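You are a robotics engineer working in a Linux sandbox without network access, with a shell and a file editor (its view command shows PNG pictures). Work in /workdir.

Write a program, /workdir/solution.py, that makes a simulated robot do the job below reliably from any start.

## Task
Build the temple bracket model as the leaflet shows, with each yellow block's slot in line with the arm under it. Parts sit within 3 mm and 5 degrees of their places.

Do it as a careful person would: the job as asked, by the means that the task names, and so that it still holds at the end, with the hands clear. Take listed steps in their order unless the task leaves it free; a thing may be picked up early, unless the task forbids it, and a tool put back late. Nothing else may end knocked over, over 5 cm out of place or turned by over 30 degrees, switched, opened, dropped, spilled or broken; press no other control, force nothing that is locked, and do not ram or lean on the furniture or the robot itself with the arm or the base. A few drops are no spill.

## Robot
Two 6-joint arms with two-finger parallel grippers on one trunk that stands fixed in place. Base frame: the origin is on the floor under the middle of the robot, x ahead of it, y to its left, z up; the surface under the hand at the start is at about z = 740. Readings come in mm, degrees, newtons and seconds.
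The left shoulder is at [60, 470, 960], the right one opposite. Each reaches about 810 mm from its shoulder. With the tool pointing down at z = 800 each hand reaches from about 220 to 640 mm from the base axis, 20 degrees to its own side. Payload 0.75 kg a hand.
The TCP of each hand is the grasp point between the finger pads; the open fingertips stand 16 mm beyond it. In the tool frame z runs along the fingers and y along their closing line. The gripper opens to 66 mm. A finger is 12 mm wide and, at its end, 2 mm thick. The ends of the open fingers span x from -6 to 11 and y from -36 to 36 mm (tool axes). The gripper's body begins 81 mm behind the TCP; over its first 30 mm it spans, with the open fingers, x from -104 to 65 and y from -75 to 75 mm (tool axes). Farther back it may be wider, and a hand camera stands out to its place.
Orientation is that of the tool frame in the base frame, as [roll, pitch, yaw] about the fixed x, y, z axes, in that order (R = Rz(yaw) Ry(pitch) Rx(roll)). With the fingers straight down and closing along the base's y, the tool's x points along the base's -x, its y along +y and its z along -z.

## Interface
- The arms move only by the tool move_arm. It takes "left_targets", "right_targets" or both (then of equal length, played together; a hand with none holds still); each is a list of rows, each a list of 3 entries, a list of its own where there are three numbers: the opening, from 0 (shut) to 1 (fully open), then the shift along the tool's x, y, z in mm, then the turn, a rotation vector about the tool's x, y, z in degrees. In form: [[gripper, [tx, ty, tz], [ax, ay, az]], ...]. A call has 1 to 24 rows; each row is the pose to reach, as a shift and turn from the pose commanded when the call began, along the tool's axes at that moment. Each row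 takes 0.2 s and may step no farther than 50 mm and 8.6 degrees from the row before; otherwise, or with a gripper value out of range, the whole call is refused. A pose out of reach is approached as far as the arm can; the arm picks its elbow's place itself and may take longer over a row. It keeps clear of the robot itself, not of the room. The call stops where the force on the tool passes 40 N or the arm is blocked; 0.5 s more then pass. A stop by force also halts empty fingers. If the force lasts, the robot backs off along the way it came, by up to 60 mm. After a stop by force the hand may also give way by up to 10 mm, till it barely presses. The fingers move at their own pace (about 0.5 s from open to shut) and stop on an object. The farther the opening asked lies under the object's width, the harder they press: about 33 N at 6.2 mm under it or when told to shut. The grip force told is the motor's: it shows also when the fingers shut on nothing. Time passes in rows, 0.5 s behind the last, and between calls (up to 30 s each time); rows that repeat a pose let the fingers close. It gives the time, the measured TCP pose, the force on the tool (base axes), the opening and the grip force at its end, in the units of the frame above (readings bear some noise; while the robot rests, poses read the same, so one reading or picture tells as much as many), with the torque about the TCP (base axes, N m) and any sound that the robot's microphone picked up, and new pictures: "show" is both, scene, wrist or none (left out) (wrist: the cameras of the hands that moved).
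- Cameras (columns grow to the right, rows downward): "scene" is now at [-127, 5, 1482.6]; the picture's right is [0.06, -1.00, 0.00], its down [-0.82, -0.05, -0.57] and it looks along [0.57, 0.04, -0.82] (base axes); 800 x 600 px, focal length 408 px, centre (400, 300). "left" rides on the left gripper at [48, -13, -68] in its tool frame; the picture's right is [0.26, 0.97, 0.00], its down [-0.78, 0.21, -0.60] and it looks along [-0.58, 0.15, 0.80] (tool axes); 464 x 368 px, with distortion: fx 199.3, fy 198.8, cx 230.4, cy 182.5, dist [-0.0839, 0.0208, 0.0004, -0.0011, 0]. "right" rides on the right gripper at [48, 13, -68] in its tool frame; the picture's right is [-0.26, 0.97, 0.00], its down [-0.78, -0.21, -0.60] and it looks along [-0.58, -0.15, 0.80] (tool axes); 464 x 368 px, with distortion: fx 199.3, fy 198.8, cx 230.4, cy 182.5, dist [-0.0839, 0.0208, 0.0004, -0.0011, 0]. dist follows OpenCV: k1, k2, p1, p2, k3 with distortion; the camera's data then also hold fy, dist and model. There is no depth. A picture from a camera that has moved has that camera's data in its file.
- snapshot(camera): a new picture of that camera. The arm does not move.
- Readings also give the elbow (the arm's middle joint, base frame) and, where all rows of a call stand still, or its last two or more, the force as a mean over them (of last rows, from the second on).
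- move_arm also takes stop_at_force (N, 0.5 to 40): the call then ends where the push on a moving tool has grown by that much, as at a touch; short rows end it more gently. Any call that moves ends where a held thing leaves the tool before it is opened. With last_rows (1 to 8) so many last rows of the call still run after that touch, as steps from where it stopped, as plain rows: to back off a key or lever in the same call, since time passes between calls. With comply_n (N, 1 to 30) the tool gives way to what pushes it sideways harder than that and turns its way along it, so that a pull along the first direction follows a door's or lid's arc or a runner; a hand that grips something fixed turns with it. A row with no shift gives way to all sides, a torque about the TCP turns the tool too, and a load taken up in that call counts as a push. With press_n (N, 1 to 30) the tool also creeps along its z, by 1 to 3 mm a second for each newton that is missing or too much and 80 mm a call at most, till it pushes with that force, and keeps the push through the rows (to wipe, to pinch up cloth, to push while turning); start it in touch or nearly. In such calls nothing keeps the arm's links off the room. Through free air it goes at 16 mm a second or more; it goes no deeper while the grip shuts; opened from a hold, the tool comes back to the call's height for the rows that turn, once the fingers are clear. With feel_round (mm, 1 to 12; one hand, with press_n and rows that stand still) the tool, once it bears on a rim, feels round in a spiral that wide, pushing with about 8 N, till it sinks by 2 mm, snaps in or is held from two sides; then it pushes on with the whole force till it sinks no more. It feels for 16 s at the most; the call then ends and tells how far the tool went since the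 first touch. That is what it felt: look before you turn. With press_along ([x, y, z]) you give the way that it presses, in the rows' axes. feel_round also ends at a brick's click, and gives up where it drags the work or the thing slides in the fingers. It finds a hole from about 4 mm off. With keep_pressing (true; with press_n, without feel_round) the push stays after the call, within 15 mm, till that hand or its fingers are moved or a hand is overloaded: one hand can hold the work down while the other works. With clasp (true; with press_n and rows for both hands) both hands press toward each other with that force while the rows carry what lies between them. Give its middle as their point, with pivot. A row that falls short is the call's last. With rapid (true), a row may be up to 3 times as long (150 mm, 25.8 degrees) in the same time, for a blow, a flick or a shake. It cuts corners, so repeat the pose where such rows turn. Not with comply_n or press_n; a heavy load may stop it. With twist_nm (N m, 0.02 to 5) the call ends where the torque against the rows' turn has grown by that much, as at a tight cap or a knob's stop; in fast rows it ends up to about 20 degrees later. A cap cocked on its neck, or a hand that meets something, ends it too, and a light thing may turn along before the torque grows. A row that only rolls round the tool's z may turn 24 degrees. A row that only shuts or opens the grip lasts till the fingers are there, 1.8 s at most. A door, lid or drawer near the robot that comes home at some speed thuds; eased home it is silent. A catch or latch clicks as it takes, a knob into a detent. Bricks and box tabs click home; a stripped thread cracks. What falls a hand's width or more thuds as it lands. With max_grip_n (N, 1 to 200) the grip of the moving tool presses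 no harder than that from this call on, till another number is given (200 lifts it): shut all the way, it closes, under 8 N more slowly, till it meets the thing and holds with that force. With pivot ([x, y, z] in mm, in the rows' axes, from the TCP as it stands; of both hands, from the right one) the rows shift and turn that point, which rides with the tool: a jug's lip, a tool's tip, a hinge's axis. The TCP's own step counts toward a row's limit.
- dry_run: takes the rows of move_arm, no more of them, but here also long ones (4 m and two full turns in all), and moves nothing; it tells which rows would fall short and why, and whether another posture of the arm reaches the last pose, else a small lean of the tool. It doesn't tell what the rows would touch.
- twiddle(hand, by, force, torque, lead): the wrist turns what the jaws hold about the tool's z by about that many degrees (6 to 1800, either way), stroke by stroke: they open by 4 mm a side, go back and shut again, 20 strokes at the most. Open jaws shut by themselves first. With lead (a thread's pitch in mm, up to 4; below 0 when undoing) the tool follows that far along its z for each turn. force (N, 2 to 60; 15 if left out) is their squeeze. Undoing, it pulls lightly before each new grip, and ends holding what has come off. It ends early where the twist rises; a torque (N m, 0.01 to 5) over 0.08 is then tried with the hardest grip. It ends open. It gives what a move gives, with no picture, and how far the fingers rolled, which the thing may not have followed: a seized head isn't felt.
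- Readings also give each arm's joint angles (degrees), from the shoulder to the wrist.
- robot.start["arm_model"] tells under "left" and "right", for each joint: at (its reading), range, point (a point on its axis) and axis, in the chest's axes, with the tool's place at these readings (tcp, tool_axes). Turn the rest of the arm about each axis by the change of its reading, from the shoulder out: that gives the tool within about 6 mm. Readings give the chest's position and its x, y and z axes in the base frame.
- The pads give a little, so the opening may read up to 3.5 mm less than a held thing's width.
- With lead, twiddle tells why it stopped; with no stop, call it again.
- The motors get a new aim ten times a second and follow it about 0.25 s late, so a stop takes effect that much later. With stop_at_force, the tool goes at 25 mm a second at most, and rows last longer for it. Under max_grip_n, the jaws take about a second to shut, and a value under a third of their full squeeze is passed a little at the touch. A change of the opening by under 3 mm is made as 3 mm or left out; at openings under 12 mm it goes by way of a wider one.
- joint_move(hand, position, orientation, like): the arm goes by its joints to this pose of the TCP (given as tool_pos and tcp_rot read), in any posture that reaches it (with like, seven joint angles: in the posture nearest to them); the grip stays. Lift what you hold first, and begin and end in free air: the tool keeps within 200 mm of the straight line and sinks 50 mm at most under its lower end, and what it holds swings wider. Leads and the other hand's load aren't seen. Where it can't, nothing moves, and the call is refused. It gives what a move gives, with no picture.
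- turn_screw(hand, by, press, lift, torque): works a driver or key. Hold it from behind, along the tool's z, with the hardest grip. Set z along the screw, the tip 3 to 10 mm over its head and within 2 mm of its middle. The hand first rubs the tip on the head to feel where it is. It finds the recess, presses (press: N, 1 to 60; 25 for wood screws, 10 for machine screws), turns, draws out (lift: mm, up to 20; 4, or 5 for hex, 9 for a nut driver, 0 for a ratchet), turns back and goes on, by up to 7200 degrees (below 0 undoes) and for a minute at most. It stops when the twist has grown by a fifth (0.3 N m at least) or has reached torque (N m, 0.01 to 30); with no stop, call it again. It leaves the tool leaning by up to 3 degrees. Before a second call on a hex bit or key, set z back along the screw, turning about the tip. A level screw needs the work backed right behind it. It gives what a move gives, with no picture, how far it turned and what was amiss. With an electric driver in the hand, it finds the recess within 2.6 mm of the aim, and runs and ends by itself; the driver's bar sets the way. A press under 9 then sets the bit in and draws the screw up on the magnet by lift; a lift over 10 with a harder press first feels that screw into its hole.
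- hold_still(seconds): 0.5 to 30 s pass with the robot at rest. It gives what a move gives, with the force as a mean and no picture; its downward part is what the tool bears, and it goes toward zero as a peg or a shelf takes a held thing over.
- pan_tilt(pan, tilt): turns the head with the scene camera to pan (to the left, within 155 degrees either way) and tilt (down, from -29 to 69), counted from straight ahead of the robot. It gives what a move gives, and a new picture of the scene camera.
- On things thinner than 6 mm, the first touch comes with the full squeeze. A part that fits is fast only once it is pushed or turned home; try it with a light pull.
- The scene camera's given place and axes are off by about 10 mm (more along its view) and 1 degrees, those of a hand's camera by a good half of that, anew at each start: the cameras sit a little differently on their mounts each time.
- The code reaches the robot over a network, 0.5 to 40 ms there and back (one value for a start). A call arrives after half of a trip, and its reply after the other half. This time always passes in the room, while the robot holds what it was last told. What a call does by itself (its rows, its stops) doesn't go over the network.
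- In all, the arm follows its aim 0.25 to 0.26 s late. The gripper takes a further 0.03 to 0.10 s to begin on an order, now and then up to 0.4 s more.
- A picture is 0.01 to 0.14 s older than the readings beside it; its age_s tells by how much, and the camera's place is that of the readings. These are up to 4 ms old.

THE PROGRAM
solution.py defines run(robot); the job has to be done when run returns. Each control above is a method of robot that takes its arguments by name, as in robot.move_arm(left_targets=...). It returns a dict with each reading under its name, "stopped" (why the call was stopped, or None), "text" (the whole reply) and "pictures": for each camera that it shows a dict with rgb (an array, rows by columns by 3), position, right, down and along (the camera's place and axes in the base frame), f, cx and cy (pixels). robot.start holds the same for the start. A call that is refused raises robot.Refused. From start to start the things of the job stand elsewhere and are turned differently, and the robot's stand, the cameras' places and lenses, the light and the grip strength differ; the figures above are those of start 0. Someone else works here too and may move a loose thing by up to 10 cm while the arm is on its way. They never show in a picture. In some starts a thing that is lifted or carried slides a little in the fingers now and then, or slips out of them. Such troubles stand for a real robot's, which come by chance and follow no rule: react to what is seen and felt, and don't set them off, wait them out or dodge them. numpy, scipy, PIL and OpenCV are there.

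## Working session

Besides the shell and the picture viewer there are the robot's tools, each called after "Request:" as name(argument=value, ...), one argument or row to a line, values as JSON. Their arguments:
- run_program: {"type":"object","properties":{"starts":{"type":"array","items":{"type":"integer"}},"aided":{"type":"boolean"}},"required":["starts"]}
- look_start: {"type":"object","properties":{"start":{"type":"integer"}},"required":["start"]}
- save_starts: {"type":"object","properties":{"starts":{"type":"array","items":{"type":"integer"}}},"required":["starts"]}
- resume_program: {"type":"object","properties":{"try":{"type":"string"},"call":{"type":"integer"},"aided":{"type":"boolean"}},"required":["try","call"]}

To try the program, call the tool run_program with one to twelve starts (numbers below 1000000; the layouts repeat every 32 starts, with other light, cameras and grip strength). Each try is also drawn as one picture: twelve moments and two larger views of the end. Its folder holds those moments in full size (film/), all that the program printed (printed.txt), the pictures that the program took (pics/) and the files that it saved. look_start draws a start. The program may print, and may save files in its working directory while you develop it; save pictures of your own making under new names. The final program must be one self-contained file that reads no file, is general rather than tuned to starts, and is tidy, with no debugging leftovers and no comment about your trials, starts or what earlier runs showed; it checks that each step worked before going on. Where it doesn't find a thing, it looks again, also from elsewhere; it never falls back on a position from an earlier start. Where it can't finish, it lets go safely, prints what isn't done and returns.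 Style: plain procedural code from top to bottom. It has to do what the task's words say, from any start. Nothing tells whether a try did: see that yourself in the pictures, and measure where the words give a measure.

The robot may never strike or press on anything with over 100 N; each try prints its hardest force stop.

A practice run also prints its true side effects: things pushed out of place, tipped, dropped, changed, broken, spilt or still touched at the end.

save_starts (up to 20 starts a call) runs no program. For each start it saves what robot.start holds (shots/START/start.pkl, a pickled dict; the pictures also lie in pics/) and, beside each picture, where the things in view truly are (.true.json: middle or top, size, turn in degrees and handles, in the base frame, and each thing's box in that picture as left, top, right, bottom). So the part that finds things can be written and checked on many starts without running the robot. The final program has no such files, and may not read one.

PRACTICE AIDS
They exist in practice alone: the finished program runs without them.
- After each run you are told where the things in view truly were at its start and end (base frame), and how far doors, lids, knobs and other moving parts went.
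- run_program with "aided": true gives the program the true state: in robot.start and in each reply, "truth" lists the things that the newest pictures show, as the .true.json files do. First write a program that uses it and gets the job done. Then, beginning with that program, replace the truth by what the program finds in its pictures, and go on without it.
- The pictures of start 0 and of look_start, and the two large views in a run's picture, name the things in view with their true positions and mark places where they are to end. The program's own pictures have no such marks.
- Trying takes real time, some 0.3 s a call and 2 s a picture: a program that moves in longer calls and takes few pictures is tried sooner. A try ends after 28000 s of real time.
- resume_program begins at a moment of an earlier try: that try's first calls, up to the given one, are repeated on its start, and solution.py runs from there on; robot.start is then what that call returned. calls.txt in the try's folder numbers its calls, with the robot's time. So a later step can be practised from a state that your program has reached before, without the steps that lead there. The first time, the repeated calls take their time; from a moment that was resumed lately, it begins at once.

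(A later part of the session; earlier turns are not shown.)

View /workdir/pics/a.png

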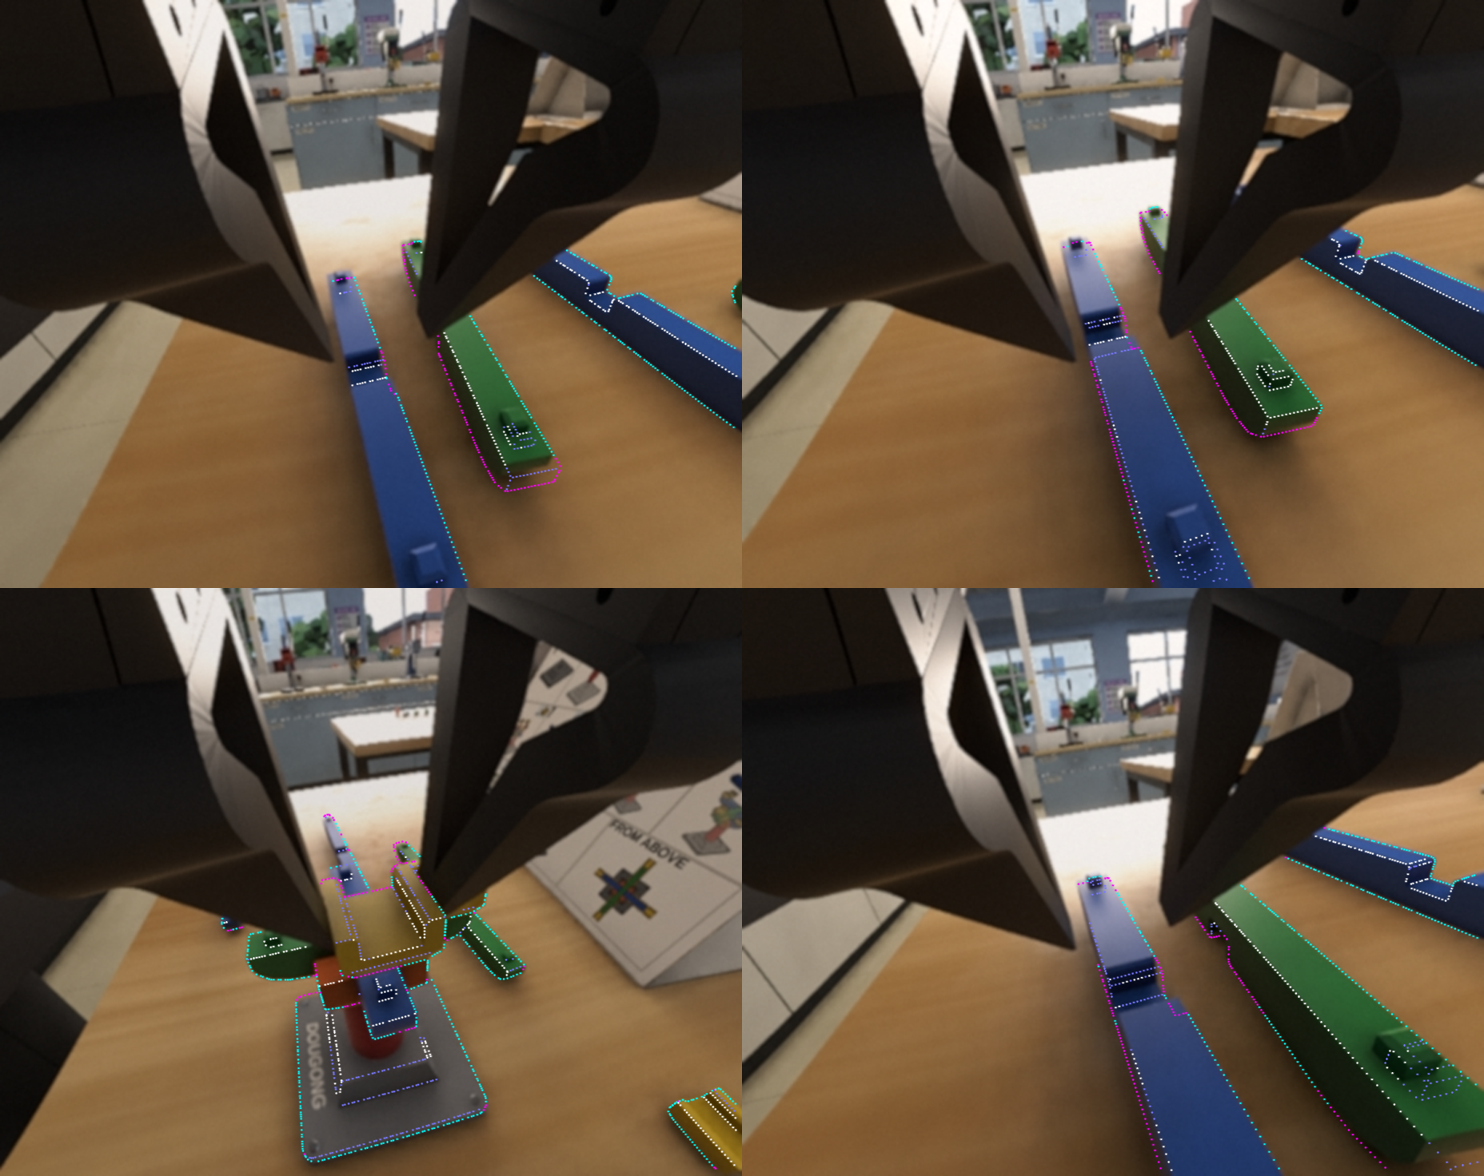

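```bash
cd /workdir && wc -l src/*.py dev/*.py dev/*.sh && cat src/p0.py
```

```text
   285 src/p0.py
   392 src/p1.py
   207 src/p2.py
   244 src/p3.py
   112 src/p4.py
   212 src/p5.py
    32 dev/cad.py
    50 dev/e1.py
    53 dev/e2.py
    46 dev/e3.py
    48 dev/e4.py
    22 dev/e5.py
    20 dev/e6.py
    56 dev/fitpar.py
    24 dev/h.py
    61 dev/head0.py
    23 dev/kin.py
    13 dev/m2.py
    17 dev/mont.py
    27 dev/rv.py
    25 dev/t1.py
    26 dev/t10.py
    12 dev/t11.py
     8 dev/t12.py
    14 dev/t13.py
    19 dev/t14.py
    14 dev/t2.py
    23 dev/t3.py
    32 dev/t4.py
    35 dev/t5.py
     8 dev/t6.py
    45 dev/t7.py
    18 dev/t8.py
    51 dev/t9.py
    30 dev/u1.py
    22 dev/u2.py
    26 dev/u3.py
    15 dev/u4.py
     9 dev/u5.py
    14 dev/u6.py
   173 dev/v0.py
     9 dev/w1.py
    37 dev/w2.py
    11 dev/w3.py
    20 dev/w4.py
    18 dev/w5.py
     6 dev/w6.py
    10 dev/w7.py
    77 dev/wrap.py
     5 dev/mk.sh
     3 dev/tr.sh
  2759 total
"""Builds the temple bracket model with two arms.

The program keeps a map of solids (WORLD): the parts, the base, the leaflet and the two hands. Every picture
of a hand camera is explained by fitting the edges of these solids, which also tells where the hands truly
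are. Lengths are in mm, angles in degrees, and a pose is a 4 x 4 matrix.
"""
import itertools

import cv2
import numpy as np
from scipy.linalg import block_diag
from scipy.spatial import ConvexHull
from scipy.spatial.transform import Rotation

TABLE = 740.0
HANDS = ('left', 'right')
WORLD = {}


# ---------------------------------------------------------------- poses

def pose(shift=(0, 0, 0), turn=(0, 0, 0)):
    """A pose from a shift and a rotation vector or matrix."""
    T = np.eye(4)
    T[:3, 3] = shift
    T[:3, :3] = cv2.Rodrigues(np.radians(np.array(turn, float)))[0] if np.ndim(turn) == 1 else turn
    return T


def yawed(angle):
    return pose(turn=(0, 0, angle))


def pitched(angle):
    return pose(turn=(0, angle, 0))


def raised(T, height):
    return pose((0, 0, height)) @ T


def inverse(T):
    return pose(-T[:3, :3].T @ T[:3, 3], T[:3, :3].T)


def apply(T, points):
    return np.asarray(points, float) @ T[:3, :3].T + T[:3, 3]


def as_vector(T):
    return np.r_[T[:3, 3], Rotation.from_matrix(T[:3, :3]).as_rotvec(degrees=True)]


def as_pose(vector):
    return pose(vector[:3], vector[3:])


def length(vector):
    return np.linalg.norm(vector, axis=-1)


# ---------------------------------------------------------------- shapes, each a union of convex pieces

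def loft(*levels):
    """Corners of rectangles, each given as (z, half width) or as (z, x from, x to, y from, y to)."""
    corners = []
    for z, *sides in levels:
        x0, x1, y0, y1 = sides if len(sides) == 4 else (-sides[0], sides[0]) * 2
        corners += [(x0, y0, z), (x1, y0, z), (x1, y1, z), (x0, y1, z)]
    return np.array(corners, float)


def box(x0, x1, y0, y1, z0, z1):
    return loft((z0, x0, x1, y0, y1), (z1, x0, x1, y0, y1))


def around(piece, count):
    return [apply(yawed(360 / count * k), piece) for k in range(count)]


def plate(half, radius, height):
    corner = [(half - radius * (1 - np.cos(a)), half - radius * (1 - np.sin(a)), z)
              for a in (0, np.pi / 4, np.pi / 2) for z in (0, height)]
    return np.vstack(around(corner, 4))


def arm_pieces(half, notch_on_top):
    notch = [(9.65, 20), (8.35, 18.7), (8.35, 0)] if notch_on_top else [(8.35, 20), (8.35, 1.3), (9.65, 0)]
    side = [(half - 23.3, 0), (half - 13.7, 1.3), (half - 5.7, 4.4), (half, 11), (half, 20)] + notch
    wing = np.array([(x, y, z) for y in (-8, 8) for x, z in side])
    peg = loft((20, 3.5), (24.7, 3.5), (26, 2.2)) + (half - 12, 0, 0)
    return around(wing, 2) + around(peg, 2) + [box(-8.35, 8.35, -8, 8, *((0, 10) if notch_on_top else (10, 20)))]


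def solid(pieces, colour=None, pitch=1.2):
    """Face planes and sample points along the edges of a shape."""
    planes, points, along, normals = [], [], [], []
    for corners in pieces:
        faces = ConvexHull(corners).equations
        faces = faces[np.unique(faces.round(4) + 0.0, axis=0, return_index=True)[1]]
        planes.append(faces)
        touches = abs(corners @ faces[:, :3].T + faces[:, 3]) < 1e-3
        for i, j in itertools.combinations(range(len(corners)), 2):
            shared = faces[touches[i] & touches[j], :3]
            if len(shared) >= 2:
                edge = corners[j] - corners[i]
                count = int(np.ceil(length(edge) / pitch))
                points += [corners[i] + edge * (k + 0.5) / count for k in range(count)]
                along += [edge / length(edge)] * count
                normals += [shared[:2]] * count
    corners = np.vstack(pieces)
    low, high = corners.min(0), corners.max(0)
    return dict(pieces=pieces, colour=colour, planes=planes, points=np.array(points), along=np.array(along),
                normals=np.array(normals), rank=np.arange(len(points)) * 0.618 % 1, low=low, high=high,
                skin=np.vstack([corners, points[::4]]), middle=(low + high) / 2, radius=length(high - low) / 2)


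BASE_TOP, HOLDER_TOP, COLUMN_FOOT, COLUMN_TOP = 27.3, 21.3, 16.4, 77.0
ARM_HALVES = {'short': 52, 'middle': 84, 'long': 116}
PARTS = {'column': 1, 'capital': 1, 'block': 12,
         **{f'{size} {colour}': 1 for size in ARM_HALVES for colour in ('blue', 'green')}}
FINGERTIP = np.array([(-2.6, 0, 16), (7.3, 0, 16), (-2.6, 1.8, 16), (7.3, 1.8, 16),
                      (-19.2, 4.6, -30), (14.0, 4.6, -30), (-19.2, 22.2, -30), (16.4, 22.2, -30)])
FINGER_ROOT = loft((-30, -19.2, 17, 4.6, 23), (-40, -23, 19.5, 5.5, 28), (-81, -34, 19.5, 9, 30))
SHAPES = {
    'base': solid([plate(55, 5, 8.5), loft((8.5, 32.3), (BASE_TOP, 26.4))], 'grey'),
    'holder': solid([plate(28, 5.5, 3), box(-16.2, 16.2, -16.2, 16.2, 3, HOLDER_TOP)], 'grey'),
    'column': solid([loft((0, 8.9), (1.5, 10.4), (COLUMN_FOOT, 10.4)),
                     np.vstack(around([(18, 0, COLUMN_FOOT), (16.55, 0, 76), (15.8, 0, COLUMN_TOP)], 32)),
                     loft((COLUMN_TOP, 7), (86.5, 7), (88, 5.5))], 'red'),
    'capital': solid([loft((0, 17), (12, 24), (17, 24))] + around(
        loft((17, 8.35, 24, 8.35, 24), (27.5, 8.35, 24, 8.35, 24), (29, 9.85, 24, 9.85, 24)), 4), 'orange'),
    'block': solid([loft((0, 10.5), (6.5, 14), (10, 14))] + around(
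        loft((10, -14, 14, 8.35, 14), (16.5, -14, 14, 8.35, 14), (18, -14, 14, 9.85, 14)), 2), 'yellow'),
    **{f'{size} {colour}': solid(arm_pieces(half, colour == 'blue'), colour)
       for size, half in ARM_HALVES.items() for colour in ('blue', 'green')},
    'leaflet': solid([loft((0, -8, 190, -220, 220), (6, -8, 190, -220, 220), (265, 143, 160, -220, 220))], pitch=3),
    'table': solid([box(100, 1100, -800, 800, -30, 0)], pitch=100),
    'finger +': solid([FINGERTIP, FINGER_ROOT], pitch=0.8),
    'finger -': solid([FINGERTIP * (1, -1, 1), FINGER_ROOT * (1, -1, 1)], pitch=0.8),
    'fingertips': solid([(FINGERTIP + (0, 33, 0)) * (1, side, 1) for side in (1, -1)], 'dark', 0.8),
    'palm': solid([box(-42, 36, -80, 80, -135, -77), box(-113, -42, -28, 28, -155, -77),
                   box(-35, 35, -42, 42, -230, -135)], pitch=2.5),
    'camera': solid([box(-16, 16, -16, 16, -30, 3)], pitch=1.5),
    'forearm': solid([box(-32, 32, -32, 32, -300, 0)], pitch=3),
}
SHAPES['fingertips']['rank'][SHAPES['fingertips']['points'][:, 2] < -24] = np.inf


def gap(movers, obstacles, enough):
    """The least distance between two lists of (shape, pose), or `enough` where it is larger."""
    middles = np.array([apply(T, shape['middle']) for shape, T in obstacles])
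    radii = np.array([shape['radius'] for shape, _ in obstacles])
    least = enough
    for mover, where in movers:
        apart = length(middles - apply(where, mover['middle'])) - radii - mover['radius']
        for obstacle, T in itertools.compress(obstacles, apart < least):
            between = inverse(T) @ where
            for one, other, M in ((mover, obstacle, between), (obstacle, mover, inverse(between))):
                points = apply(M, one['skin'])
                points = points[((points > other['low'] - least) & (points < other['high'] + least)).all(1)]
                if len(points):
                    least = min(least, *((points @ f[:, :3].T + f[:, 3]).max(1).min() for f in other['planes']))
                if least < 0:
                    return least
    return least


# ---------------------------------------------------------------- the arms' geometry

UPPER_ARM, FOREARM, WRIST = 305.9, 300.0, 199.8
JOINT_LOW = np.array([-170, -85, 15, -165, 10, -168])
JOINT_HIGH = np.array([170, 79.5, 155, 165, 121, 168])
DOWN = pitched(180)
HAND_OUTLINE = np.vstack([loft((16, -6, 11, -36, 36), (-30, -20, 17, -55, 55), (-81, -42, 36, -75, 75)),
                          box(-104, 65, -25, 25, -125, -81), box(30, 65, -25, 25, -81, -55),
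                          box(-36, 36, -40, 40, -165, -140)])


def forearm_pose(hand, joints):
    return (pose(WORLD[hand]['shoulder'], (0, 0, joints[0])) @ pitched(joints[1])
            @ pose((0, 0, UPPER_ARM), (0, joints[2], 0)) @ pose((0, 0, FOREARM), (0, 0, joints[3])))


def forward(hand, joints):
    """The tool's pose at these joint angles, as the robot reads it."""
    return forearm_pose(hand, joints) @ pitched(joints[4]) @ pose((0, 0, WRIST), (0, 0, joints[5]))


def backward(hand, T):
    """The joint angles for a read pose; out of reach, the elbow comes out straight."""
    wrist = apply(T, (0, 0, -WRIST)) - WORLD[hand]['shoulder']
    bend = np.arccos(np.clip((wrist @ wrist - UPPER_ARM ** 2 - FOREARM ** 2) / (2 * UPPER_ARM * FOREARM), -1, 1))
    lean = (np.arctan2(length(wrist[:2]), wrist[2])
            - np.arctan2(FOREARM * np.sin(bend), UPPER_ARM + FOREARM * np.cos(bend)))
    waist, lean, bend = np.degrees([np.arctan2(wrist[1], wrist[0]), lean, bend])
    M = (yawed(waist) @ pitched(lean + bend))[:3, :3].T @ T[:3, :3]
    last = np.arctan2(M[1, 2], M[0, 2]), np.arccos(np.clip(M[2, 2], -1, 1)), np.arctan2(M[2, 1], -M[2, 0])
    return np.r_[waist, lean, bend, np.degrees(last)]


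def true_tool(hand, joints, offset=0):
    """Where the tool truly is. An arm's 15 errors: six at its joints, three at its shoulder, six at its tool."""
    error = WORLD[hand]['error'] + offset
    return pose(error[6:9]) @ forward(hand, joints + error[:6]) @ as_pose(error[9:])


def joints_for(hand, T):
    """The joint readings at which the tool is truly at T."""
    error = WORLD[hand]['error']
    return backward(hand, pose(-error[6:9]) @ T @ inverse(as_pose(error[9:]))) - error[:6]


def meets_trunk(hand, joints, points=HAND_OUTLINE):
    """Whether points that ride on the tool come too close to the robot's own body."""
    x, _, z = apply(forward(hand, joints), points).T
    return ((x < 184) & (z < 853)).any()


def strain(hand, T):
    """How awkward a tool pose is for an arm; infinite where it can't be reached."""
    joints = joints_for(hand, T)
    room = np.minimum(joints - JOINT_LOW, JOINT_HIGH - joints)
    if room.min() < 0 or meets_trunk(hand, joints):
        return np.inf
    return (np.maximum(0, 1 - room / (20, 8, 25, 120, 25, 40)) ** 2).sum()


# ---------------------------------------------------------------- the map

def add_thing(kind, on, home, play, name=None):
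    """Enters a thing that rests at pose `home` on another one (None: the table), give or take `play`."""
    name = name or next(n for n in (f'{kind} {k}' for k in itertools.count(1)) if n not in WORLD)
    WORLD[name] = dict(kind=kind, shape=SHAPES[kind], on=on, home=home, offset=np.zeros(6),
                       doubt=np.diag(np.square(play) + 1e-6))
    return name


def table_play(T, shift, turn):
    upright = abs(T[2, :3]).round()
    return np.r_[shift * (1 - upright) + 0.15, turn * upright + 0.15]


def pose_of(name, extra=0):
    if name is None:
        return np.eye(4)
    thing = WORLD[name]
    if name in HANDS:
        return true_tool(name, thing['joints'], thing['offset'] + extra)
    return pose_of(thing['on']) @ thing['home'] @ as_pose(thing['offset'] + extra)


def lineage(name):
    """A thing and all that carries it."""
    return [] if name is None else [name] + lineage(WORLD[name]['on'])


def things():
    return [name for name in WORLD if name not in HANDS]


def held_by(hand):
    return [name for name in things() if WORLD[name]['on'] == hand]


def loose_parts():
    return [name for name in things() if WORLD[name]['on'] is None and WORLD[name]['kind'] in PARTS]


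def bodies_of(names):
    return [(WORLD[name]['shape'], pose_of(name)) for name in names]


def hand_bodies(hand, T=None, width=None):
    """Fingers, palm, forearm and camera with the tool at T (left out: as they are now)."""
    T = pose_of(hand) if T is None else T
    width = WORLD[hand]['width'] if width is None else width
    joints = joints_for(hand, T)
    forearm = T @ inverse(forward(hand, joints)) @ forearm_pose(hand, joints)
    return [(SHAPES['finger +'], T @ pose((0, width / 2, 0))), (SHAPES['finger -'], T @ pose((0, -width / 2, 0))),
            (SHAPES['palm'], T), (SHAPES['forearm'], forearm), (SHAPES['camera'], T @ WORLD[hand]['mount'])]


def other_hand(hand):
    return HANDS[1 - HANDS.index(hand)]
```

```bash
cd /workdir && cat src/p1.py
```

```text
# ---------------------------------------------------------------- pictures

COLOURS = ['yellow', 'orange', 'red', 'green', 'blue', 'grey', 'dark', None]
GLARE = 0.15  # what an edge counts for when gloss hides its colour


def given_camera(picture):
    axes = Rotation.from_matrix(np.c_[picture['right'], picture['down'], picture['along']]).as_matrix()
    return pose(picture['position'], axes)


def camera_of(picture):
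    hand = picture['camera']
    return pose_of(hand) @ WORLD[hand]['mount'] if hand in HANDS else given_camera(picture)


def project(picture, points):
    """Pixels of points given in the camera's frame."""
    x, y = (points[..., k] / np.maximum(points[..., 2], 1) for k in (0, 1))
    k1, k2, p1, p2 = picture['dist'][:4]
    r = np.minimum(x * x + y * y, 3)
    scale = 1 + k1 * r + k2 * r * r
    return np.stack([(x * scale + 2 * p1 * x * y + p2 * (r + 2 * x * x)) * picture['f'] + picture['cx'],
                     (y * scale + 2 * p2 * x * y + p1 * (r + 2 * y * y)) * picture['fy'] + picture['cy']], -1)


def rays(picture, pixels):
    matrix = np.array([[picture['f'], 0, picture['cx']], [0, picture['fy'], picture['cy']], [0, 0, 1]], float)
    flat = cv2.undistortPoints(np.array(pixels, float).reshape(-1, 1, 2), matrix, np.array(picture['dist']))[:, 0]
    return np.c_[flat, np.ones(len(flat))]


def on_level(picture, pixel, z):
    """The point at height z that a pixel shows."""
    camera = camera_of(picture)
    ray = camera[:3, :3] @ rays(picture, [pixel])[0]
    return camera[:3, 3] + ray * (z - camera[2, 3]) / min(ray[2], -1e-3)


def sample(image, pixels):
    return cv2.remap(image, pixels[..., 0].astype('f4'), pixels[..., 1].astype('f4'), cv2.INTER_LINEAR,
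                     borderMode=cv2.BORDER_REPLICATE)


def prepared(picture, camera):
    """Adds to a picture how well each pixel matches each of the COLOURS, from 0 to 1."""
    def above(value, limit, width=0.08):
        return np.clip((value - limit) / width + 0.5, 0, 1)

    image = picture['rgb'].astype('f4')
    r, g, b = cv2.split(cv2.GaussianBlur(image, (0, 0), 0.7))
    bright = np.maximum(np.maximum(r, g), b) + 10
    red, warm = (r - g) / bright, (g - b) / bright
    matches = [above(warm, 0.40) * above(red, -0.05) * above(-red, -0.36),
               above(red, 0.32) * above(warm, 0.12) * above(-warm, -0.46),
               above(red, 0.16) * above(np.minimum(0.4 * red, 0.15) - warm, 0),
               above(-red, 0.09) * above(warm, 0.02),
               above(-warm, 0.13),
               above(-red - warm, -0.24) * above(red, -0.12) * above(warm, -0.13),
               above(-bright / np.median(bright[:130]), -0.62, 0.15),
               np.zeros_like(bright)]
    return {'fy': picture['f'], 'dist': np.zeros(5), **picture, 'camera': camera, 'image': image,
            'matches': np.array(matches, 'f4')}


def snapshot(robot, camera):
    return prepared(robot.snapshot(camera=camera)['pictures'][camera], camera)


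def seen_bodies(picture, first=()):
    """All bodies in the camera's frame, those of the named things first."""
    names = list(first) + [name for name in things() if name not in first]
    bodies = bodies_of(names)
    for hand in HANDS:
        if hand != picture['camera']:
            bodies += hand_bodies(hand)
        elif 'fingertips' not in names:
            bodies += hand_bodies(hand)[:2]
    to_camera = inverse(camera_of(picture))
    return [(shape, to_camera @ T) for shape, T in bodies]


def cast(bodies, directions):
    """Depth, body number and face normal of what each ray meets first."""
    depth, who = np.full(len(directions), 1e4), np.full(len(directions), -1)
    normal = np.zeros((len(directions), 3))
    unit = directions / length(directions)[:, None]
    for number, (shape, T) in enumerate(bodies):
        middle = apply(T, shape['middle'])
        beside = middle @ middle - shape['radius'] ** 2
        near = np.nonzero(unit @ middle > np.sqrt(beside))[0] if beside > 0 else np.arange(len(unit))
        origin, local = inverse(T)[:3, 3], T[:3, :3].T @ directions[near].T + 1e-9
        low, high = (shape['low'] - origin)[:, None] / local, (shape['high'] - origin)[:, None] / local
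        inside = np.minimum(low, high).max(0) < np.maximum(low, high).min(0)
        near, local = near[inside], local[:, inside]
        for faces in shape['planes'] if len(near) else ():
            rate = faces[:, :3] @ local
            meets = -(faces[:, :3] @ origin + faces[:, 3])[:, None] / rate
            entries = np.where(rate < 0, meets, -1e9)
            entry = entries.max(0)
            hit = (entry < np.where(rate > 0, meets, 1e9).min(0)) & (entry > 1) & (entry < depth[near])
            depth[near[hit]], who[near[hit]] = entry[hit], number
            normal[near[hit]] = faces[entries[:, hit].argmax(0), :3] @ T[:3, :3].T
    return depth, who, normal


def silhouette(picture, shape, T):
    """A mask of the shape at pose T in the camera's frame."""
    mask = np.zeros(picture['image'].shape[:2], 'u1')
    for piece in shape['pieces']:
        outline = cv2.convexHull(project(picture, apply(T, piece)).clip(-4000, 4000).astype('f4'))
        cv2.fillConvexPoly(mask, (outline * 16).astype('i4'), 1, shift=4)
    return mask


def visible_edges(picture, bodies, count):
    """Points on the edges of the first `count` bodies that the picture should show, with the colours beside them.

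    An edge that runs close to another one is trusted less.
    """
    rows, columns = picture['image'].shape[:2]
    samples = []
    for number, (shape, T) in enumerate(bodies[:count]):
        facing = (shape['normals'] * (inverse(T)[:3, 3] - shape['points'])[:, None]).sum(2) > 0
        sharp = shape['normals'].prod(1).sum(1) < 0.9
        points, along = apply(T, shape['points']), shape['along'] @ T[:3, :3].T
        depth = np.maximum(points[:, 2:], 1)
        tangent = (along - points / depth * along[:, 2:])[:, :2]
        u, v = project(picture, points).T
        keep = (((facing[:, 0] != facing[:, 1]) | (sharp & facing[:, 0]))
                & (shape['rank'] * depth[:, 0] < 100 * length(tangent)) & (depth[:, 0] > 20)
                & (u > 3) & (u < columns - 4) & (v > 3) & (v < rows - 4))
        samples.append(np.c_[points, along, tangent, np.full(len(points), number)][keep])
    points, along, tangent, owner = np.split(np.vstack(samples), (3, 6, 8), 1)
    owner = owner[:, 0].astype(int)
    across = np.c_[-tangent[:, 1], tangent[:, 0], 0 * owner] / length(tangent)[:, None] / picture['f']
    beside = np.vstack([points / points[:, 2:] + pixels * across for pixels in (-0.03, 0.03, -2.2, 2.2)])
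    depth, who, normal = (a.reshape((4, len(points)) + a.shape[1:]) for a in cast(bodies, beside))
    behind = depth[:2] - points[:, 2]
    real = ((behind.min(0) > -0.4) & ((abs(behind) < 0.6) & (who[:2] == owner)).any(0)
            & ((who[0] != who[1]) | ((normal[0] * normal[1]).sum(1) < 0.9) | (behind.max(0) > 2)))
    colour = np.array([COLOURS.index(shape['colour']) for shape, _ in bodies] + [len(COLOURS) - 1])[who]
    outline = (colour[0] != colour[1]) & (colour[2:] == colour[:2]).all(0)
    plain = ((who[2:] == who[:2]) & (((normal[2:] * normal[:2]).sum(2) > 0.9) | (who[:2] < 0))).all(0)
    keep = real & (outline | plain)
    return points[keep], along[keep], owner[keep], colour[:2, keep], outline[keep], np.where(plain, 1, 0.2)[keep]


def find_edges(picture, pixels, across, colour, outline, reach):
    """How far across each expected edge the picture has one, how clear that is, and how well its colours fit."""
    steps = np.arange(-reach - 3, reach + 3.01, 0.5)
    line = pixels[:, None] + steps[None, :, None] * across[:, None]
    sideways = across[:, None, ::-1] * (1, -1)
    profile = sum(sample(picture['image'], line + k * sideways) for k in (-1.3, 0, 1.3)) / 3
    slope = length(profile[:, 7:-5] - profile[:, 5:-7] + profile[:, 8:-4] - profile[:, 4:-8]) / 2
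    steps = steps[6:-6]
    match = np.zeros((2,) + line.shape[:2], 'f4')
    for side in (0, 1):
        for number in np.unique(colour[side]):
            match[side, colour[side] == number] = sample(picture['matches'][number], line[colour[side] == number])
    before, after = match[:, :, 2:-10], match[:, :, 10:-2]
    unknown = (colour == len(COLOURS) - 1)[:, :, None]
    border = (np.where(unknown[0], 1, before[0] * (1 - 0.8 * after[0]))
              * np.where(unknown[1], 1, after[1] * (1 - 0.8 * before[1])))
    fitting = np.where(outline[:, None], border, before[0] * after[1])
    peak = np.pad((slope[:, 1:-1] >= slope[:, 2:]) & (slope[:, 1:-1] > slope[:, :-2]), ((0, 0), (1, 1)))
    score = peak * (GLARE + fitting) * slope / (slope + 25) * np.exp(-0.7 * (steps / reach) ** 2)
    each, best = np.arange(len(pixels)), score.argmax(1).clip(1, len(steps) - 2)
    a, b, c = (slope[each, best + k] for k in (-1, 0, 1))
    offset = steps[best] + np.clip(0.25 * (a - c) / np.minimum(a - 2 * b + c, -1e-6), -0.3, 0.3)
    return offset, (score.max(1) > 0) * b * b / (b * b + 14 ** 2), fitting[each, best]


def coarse_shift(picture, names, step=3):
    """By how many pixels the named things have to slide to cover their colours best."""
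    rows, columns = picture['image'].shape[:2]
    grid = np.stack(np.meshgrid(np.arange(0, columns, step), np.arange(0, rows, step)), -1)
    bodies = seen_bodies(picture, names)
    directions = rays(picture, grid)
    who = cast(bodies[:len(names)], directions)[1].reshape(grid.shape[:2])
    fingers = [body for body in bodies if body[0] is SHAPES['finger +'] or body[0] is SHAPES['finger -']]
    hidden = cast(fingers, directions)[1].reshape(grid.shape[:2]) >= 0
    margin = (36 if WORLD[picture['camera']]['known'] else 75) // step
    total = -0.1 * (who >= 0).sum() * (np.mgrid[-margin:margin + 1, -margin:margin + 1] ** 2).sum(0) / margin ** 2
    for colour in {shape['colour'] for shape, _ in bodies[:len(names)]}:
        mask = np.isin(who, [k for k in range(len(names)) if bodies[k][0]['colour'] == colour]).astype('f4')
        match = np.where(hidden, 0.4, picture['matches'][COLOURS.index(colour)][::step, ::step]).astype('f4')
        total += cv2.matchTemplate(np.pad(match, margin, constant_values=0.4),
                                   1.6 * mask - 0.6 * cv2.dilate(mask, np.ones((5, 5))), cv2.TM_CCORR)
    return step * (np.array(np.unravel_index(total.argmax(), total.shape))[::-1] - margin)


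def likeliest_slip(picture, name):
    """The pose at which a part's edges meet most of the picture's, when it slides along the pads or the level."""
    shape, T = WORLD[name]['shape'], pose_of(name)
    points, along, *_, trust = visible_edges(picture, seen_bodies(picture, [name]), 1)
    if not len(points):
        return T
    to_right, to_bottom = np.gradient(cv2.GaussianBlur(picture['image'], (0, 0), 0.8), axis=(1, 0))
    coloured = GLARE + cv2.dilate(picture['matches'][COLOURS.index(shape['colour'])], np.ones((7, 7)))
    slopes = [length(to_bottom * np.cos(a) - to_right * np.sin(a)) for a in np.arange(8) * np.pi / 8]
    edges = np.pad([cv2.GaussianBlur(coloured * s / (s + 5), (0, 0), 1.3) for s in slopes], ((0, 0), (1, 1), (1, 1)))
    tangent = project(picture, points + 0.05 * along) - project(picture, points)
    direction = np.round(np.arctan2(tangent[:, 1], tangent[:, 0]) * 8 / np.pi).astype(int) % 8
    carrier = WORLD[name]['on']
    plane = pose_of(carrier) @ pose(turn=(90, 0, 0)) if carrier in HANDS else pose(T[:3, 3])
    to_camera = inverse(camera_of(picture)) @ plane
    points = apply(inverse(to_camera), points)
    shifts = np.array([(x, y, 0) for x, y in itertools.product(np.arange(-9, 9.1, 0.75), repeat=2)])
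    options = []
    for turn in np.arange(-8, 9) * (1.5 if carrier in HANDS or shape['radius'] < 50 else 0.6):
        slipped = apply(to_camera, apply(yawed(turn), points) + shifts[:, None])
        u, v = (project(picture, slipped.astype('f4')) + 1.5).astype(int).clip(0, np.array(edges.shape[:0:-1]) - 1).T
        score = trust @ edges[direction[:, None], v, u] * (1 - length(shifts) / 400 - abs(turn) / 400)
        options.append((score.max(), pose(shifts[score.argmax()], (0, 0, turn))))
    return plane @ max(options, key=lambda option: option[0])[1] @ inverse(plane) @ T


# ---------------------------------------------------------------- fitting the map to pictures

def edge_terms(picture, names, reach, slid):
    """For each named thing: how its edges' pixels follow its motion, how far they are off, and their weights."""
    points, along, owner, colour, outline, trust = visible_edges(picture, seen_bodies(picture, names), len(names))
    if not len(points):
        return []
    pixels = project(picture, points)
    tangent = project(picture, points + 0.05 * along) - pixels
    across = tangent[:, ::-1] * (-1, 1) / length(tangent)[:, None]
    if slid:
        offset = np.isin(owner, [names.index(name) for name in slid]) * (across @ coarse_shift(picture, slid))
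        clear = fitting = np.isin(owner, [names.index(name) for name in slid]) * 1.0
    else:
        offset, clear, fitting = find_edges(picture, pixels, across, colour, outline, reach)
    camera = camera_of(picture)
    rate = np.stack([((project(picture, points + 0.02 * axis) - pixels) * across).sum(1) / 0.02
                     for axis in np.eye(3)], 1) @ camera[:3, :3].T
    rate = np.c_[rate, np.radians(np.cross(apply(camera, points), rate))]
    weight = clear * np.maximum(fitting, GLARE) * (trust if reach <= 3 else outline)
    counts = outline * trust * np.array([np.ones(len(clear)), np.maximum(clear * fitting > 0.08, 0.7 * (clear > 0.35))])
    return [(name, picture['camera'], rate[mine], offset[mine], weight[mine], counts[:, mine])
            for name, mine in zip(names, owner == np.arange(len(names))[:, None]) if mine.any()]


def adjust(pictures, names, reaches, slid=(), still=False):
    """Shifts the named things, what carries them and the hands till their edges lie on those in the pictures.

    With `slid`, the first round slides those things onto their colours; with `still`, only the named things
    move. It returns for each thing how many outline points were expected, which share of them was found and
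    the weight of all edges that agree, and for each hand the doubt that is left.
    """
    nodes = names if still else list(dict.fromkeys(
        n for name in [picture['camera'] for picture in pictures] + names for n in lineage(name)))
    sizes = [len(WORLD[name]['offset']) for name in nodes]
    span = {name: slice(end - size, end) for name, size, end in zip(nodes, sizes, np.cumsum(sizes))}
    motion = {name: np.zeros((6, sum(sizes))) for name in nodes + list(HANDS)}
    for name, size in zip(nodes, sizes):
        back = inverse(pose_of(name))
        own = np.array([as_vector(pose_of(name, 0.01 * unit) @ back) / 0.01 for unit in np.eye(size)]).T
        for rider in nodes:
            if name in lineage(rider):
                motion[rider][:, span[name]] = own
    prior = block_diag(*[np.linalg.inv(WORLD[name]['doubt']) for name in nodes])
    for reach in reaches:
        terms = [term for picture in pictures for term in edge_terms(picture, names, reach, slid)]
        offsets = np.concatenate([WORLD[name]['offset'] for name in nodes])
        step = np.zeros(len(offsets))
        for narrowing in (3, 4.5, 6, 7.5):
            scale = max(0.4, reach / narrowing)
            stiffness, pull = prior.copy(), -prior @ offsets
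            for name, camera, rate, offset, weight, _ in terms:
                A = motion[name] - motion[camera]
                miss = 0 if slid else offset - rate @ (A @ step)
                weighted = rate.T * (0.2 * weight / scale ** 2 / (1 + (miss / scale) ** 2) ** 1.5)
                stiffness += A.T @ (weighted @ rate) @ A
                pull += A.T @ (weighted @ offset)
            step = np.linalg.solve(stiffness, pull)
        for name in nodes:
            WORLD[name]['offset'] = WORLD[name]['offset'] + step[span[name]]
        slid = ()
    tally = {name: np.zeros(3) for name in names}
    for name, camera, rate, offset, weight, (expected, found) in terms:
        close = abs(offset - rate @ ((motion[name] - motion[camera]) @ step)) < 0.9
        tally[name] += expected.sum(), found[close].sum(), weight[close].sum()
    doubt = np.linalg.inv(stiffness)
    return ({name: dict(expected=n, share=found / max(n, 1), support=total) for name, (n, found, total) in tally.items()},
            {name: doubt[span[name], span[name]] for name in nodes if name in HANDS})


def offsets_now():
    return {name: thing['offset'].copy() for name, thing in WORLD.items()}


def restore(offsets):
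    for name in offsets.keys() & WORLD.keys():
        WORLD[name]['offset'] = offsets[name].copy()


def in_view(pictures):
    """The coloured things whose middle is near enough to one of the cameras and in front of it."""
    cameras = [inverse(camera_of(picture)) for picture in pictures]
    names = []
    for name in things():
        shape = WORLD[name]['shape']
        middles = [apply(camera @ pose_of(name), shape['middle']) for camera in cameras]
        if shape['colour'] and any(length(m) < 450 and m[2] + shape['radius'] > 0.55 * length(m) for m in middles):
            names.append(name)
    return names


def agrees(report, name, share=0.6):
    return name in report and report[name]['expected'] >= 12 and report[name]['share'] >= share


def track(picture, name):
    """Fits one part alone, from where it is thought to be and from where it may have slipped to."""
    thing = WORLD[name]
    slipped = as_vector(inverse(pose_of(thing['on']) @ thing['home']) @ likeliest_slip(picture, name))
    fits = [(0, thing['offset'])]
    for bonus, offset in ((1.02, thing['offset']), (1, slipped)):
        thing['offset'] = offset
        report = adjust([picture], [name], (4, 3, 2), still=True)[0][name]
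        fits.append((bonus * report['support'] * (report['share'] > 0.45), thing['offset']))
    thing['offset'] = max(fits, key=lambda fit: fit[0])[1]


def accept_offset(name):
    """A loose or held part is from now on expected where it was fitted."""
    thing = WORLD[name]
    thing.update(home=thing['home'] @ as_pose(thing['offset']), offset=np.zeros(6))
    if thing['on'] is None:
        thing['home'] = levelled(thing['shape'], thing['home'])


def explain(pictures, suspect=None):
    """Fits all that is in view. Where things don't agree with the pictures, it searches wider."""
    names = in_view(pictures)
    if not names:
        return {}
    carried = [name for name in names if WORLD[name]['on'] in HANDS]
    loose = [name for name in names if name in loose_parts()]
    for name in carried:
        track(pictures[0], name)
        accept_offset(name)
    kept = offsets_now()
    report, doubts = adjust(pictures, names, (9, 5, 3, 2))
    for group in ([name for name in names if name not in carried], [suspect] * (suspect in names)):
        if sum((report[name]['share'] - 0.7) * report[name]['expected'] for name in group) < 0:
            first = offsets_now()
            restore({name: kept[name] for name in group})
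            second = adjust(pictures, names, (6, 12, 8, 5, 3, 2), group)
            if sum(r['support'] for r in second[0].values()) > 3 + sum(r['support'] for r in report.values()):
                report, doubts = second
            else:
                restore(first)
    strays = [name for name in names if name == suspect
              or name in loose and report[name]['expected'] > 40 and report[name]['share'] < 0.7]
    for name in strays:
        track(pictures[0], name)
    if strays:
        report, doubts = adjust(pictures, names, (3, 2))
    if not any(agrees(report, name) for name in names if name not in carried):
        restore({name: offset for name, offset in kept.items() if name not in carried})
        doubts = {}
    for hand, doubt in doubts.items():
        state = WORLD[hand]
        state.update(error=state['error'] + state['offset'], offset=np.zeros(15),
                     doubt=doubt + np.diag(np.r_[np.zeros(9), 0.1 * TOOL_PLAY ** 2]))
    for name in carried + loose:
        WORLD[name]['offset'] = WORLD[name]['offset'] * (report[name]['share'] > 0.5)
        accept_offset(name)
    return report


def aligned(T, axis):
    """T, turned just enough for the nearest of its own axes to lie along the given axis of its frame."""
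    nearest = abs(T[axis, :3]).argmax()
    cross = np.cross(T[:3, nearest] * np.sign(T[axis, nearest]), np.eye(3)[axis])
    turn = cross * np.degrees(np.arcsin(length(cross))) / max(length(cross), 1e-9)
    return pose(T[:3, 3], pose(turn=turn)[:3, :3] @ T[:3, :3])


def levelled(shape, T):
    """T with the shape lying flat on the table."""
    T = aligned(T, 2)
    return raised(T, TABLE - apply(T, shape['skin'])[:, 2].min())


def look(robot, hands, suspect=None):
    pictures = [snapshot(robot, hand) for hand in hands]
    return pictures, explain(pictures, suspect)
```

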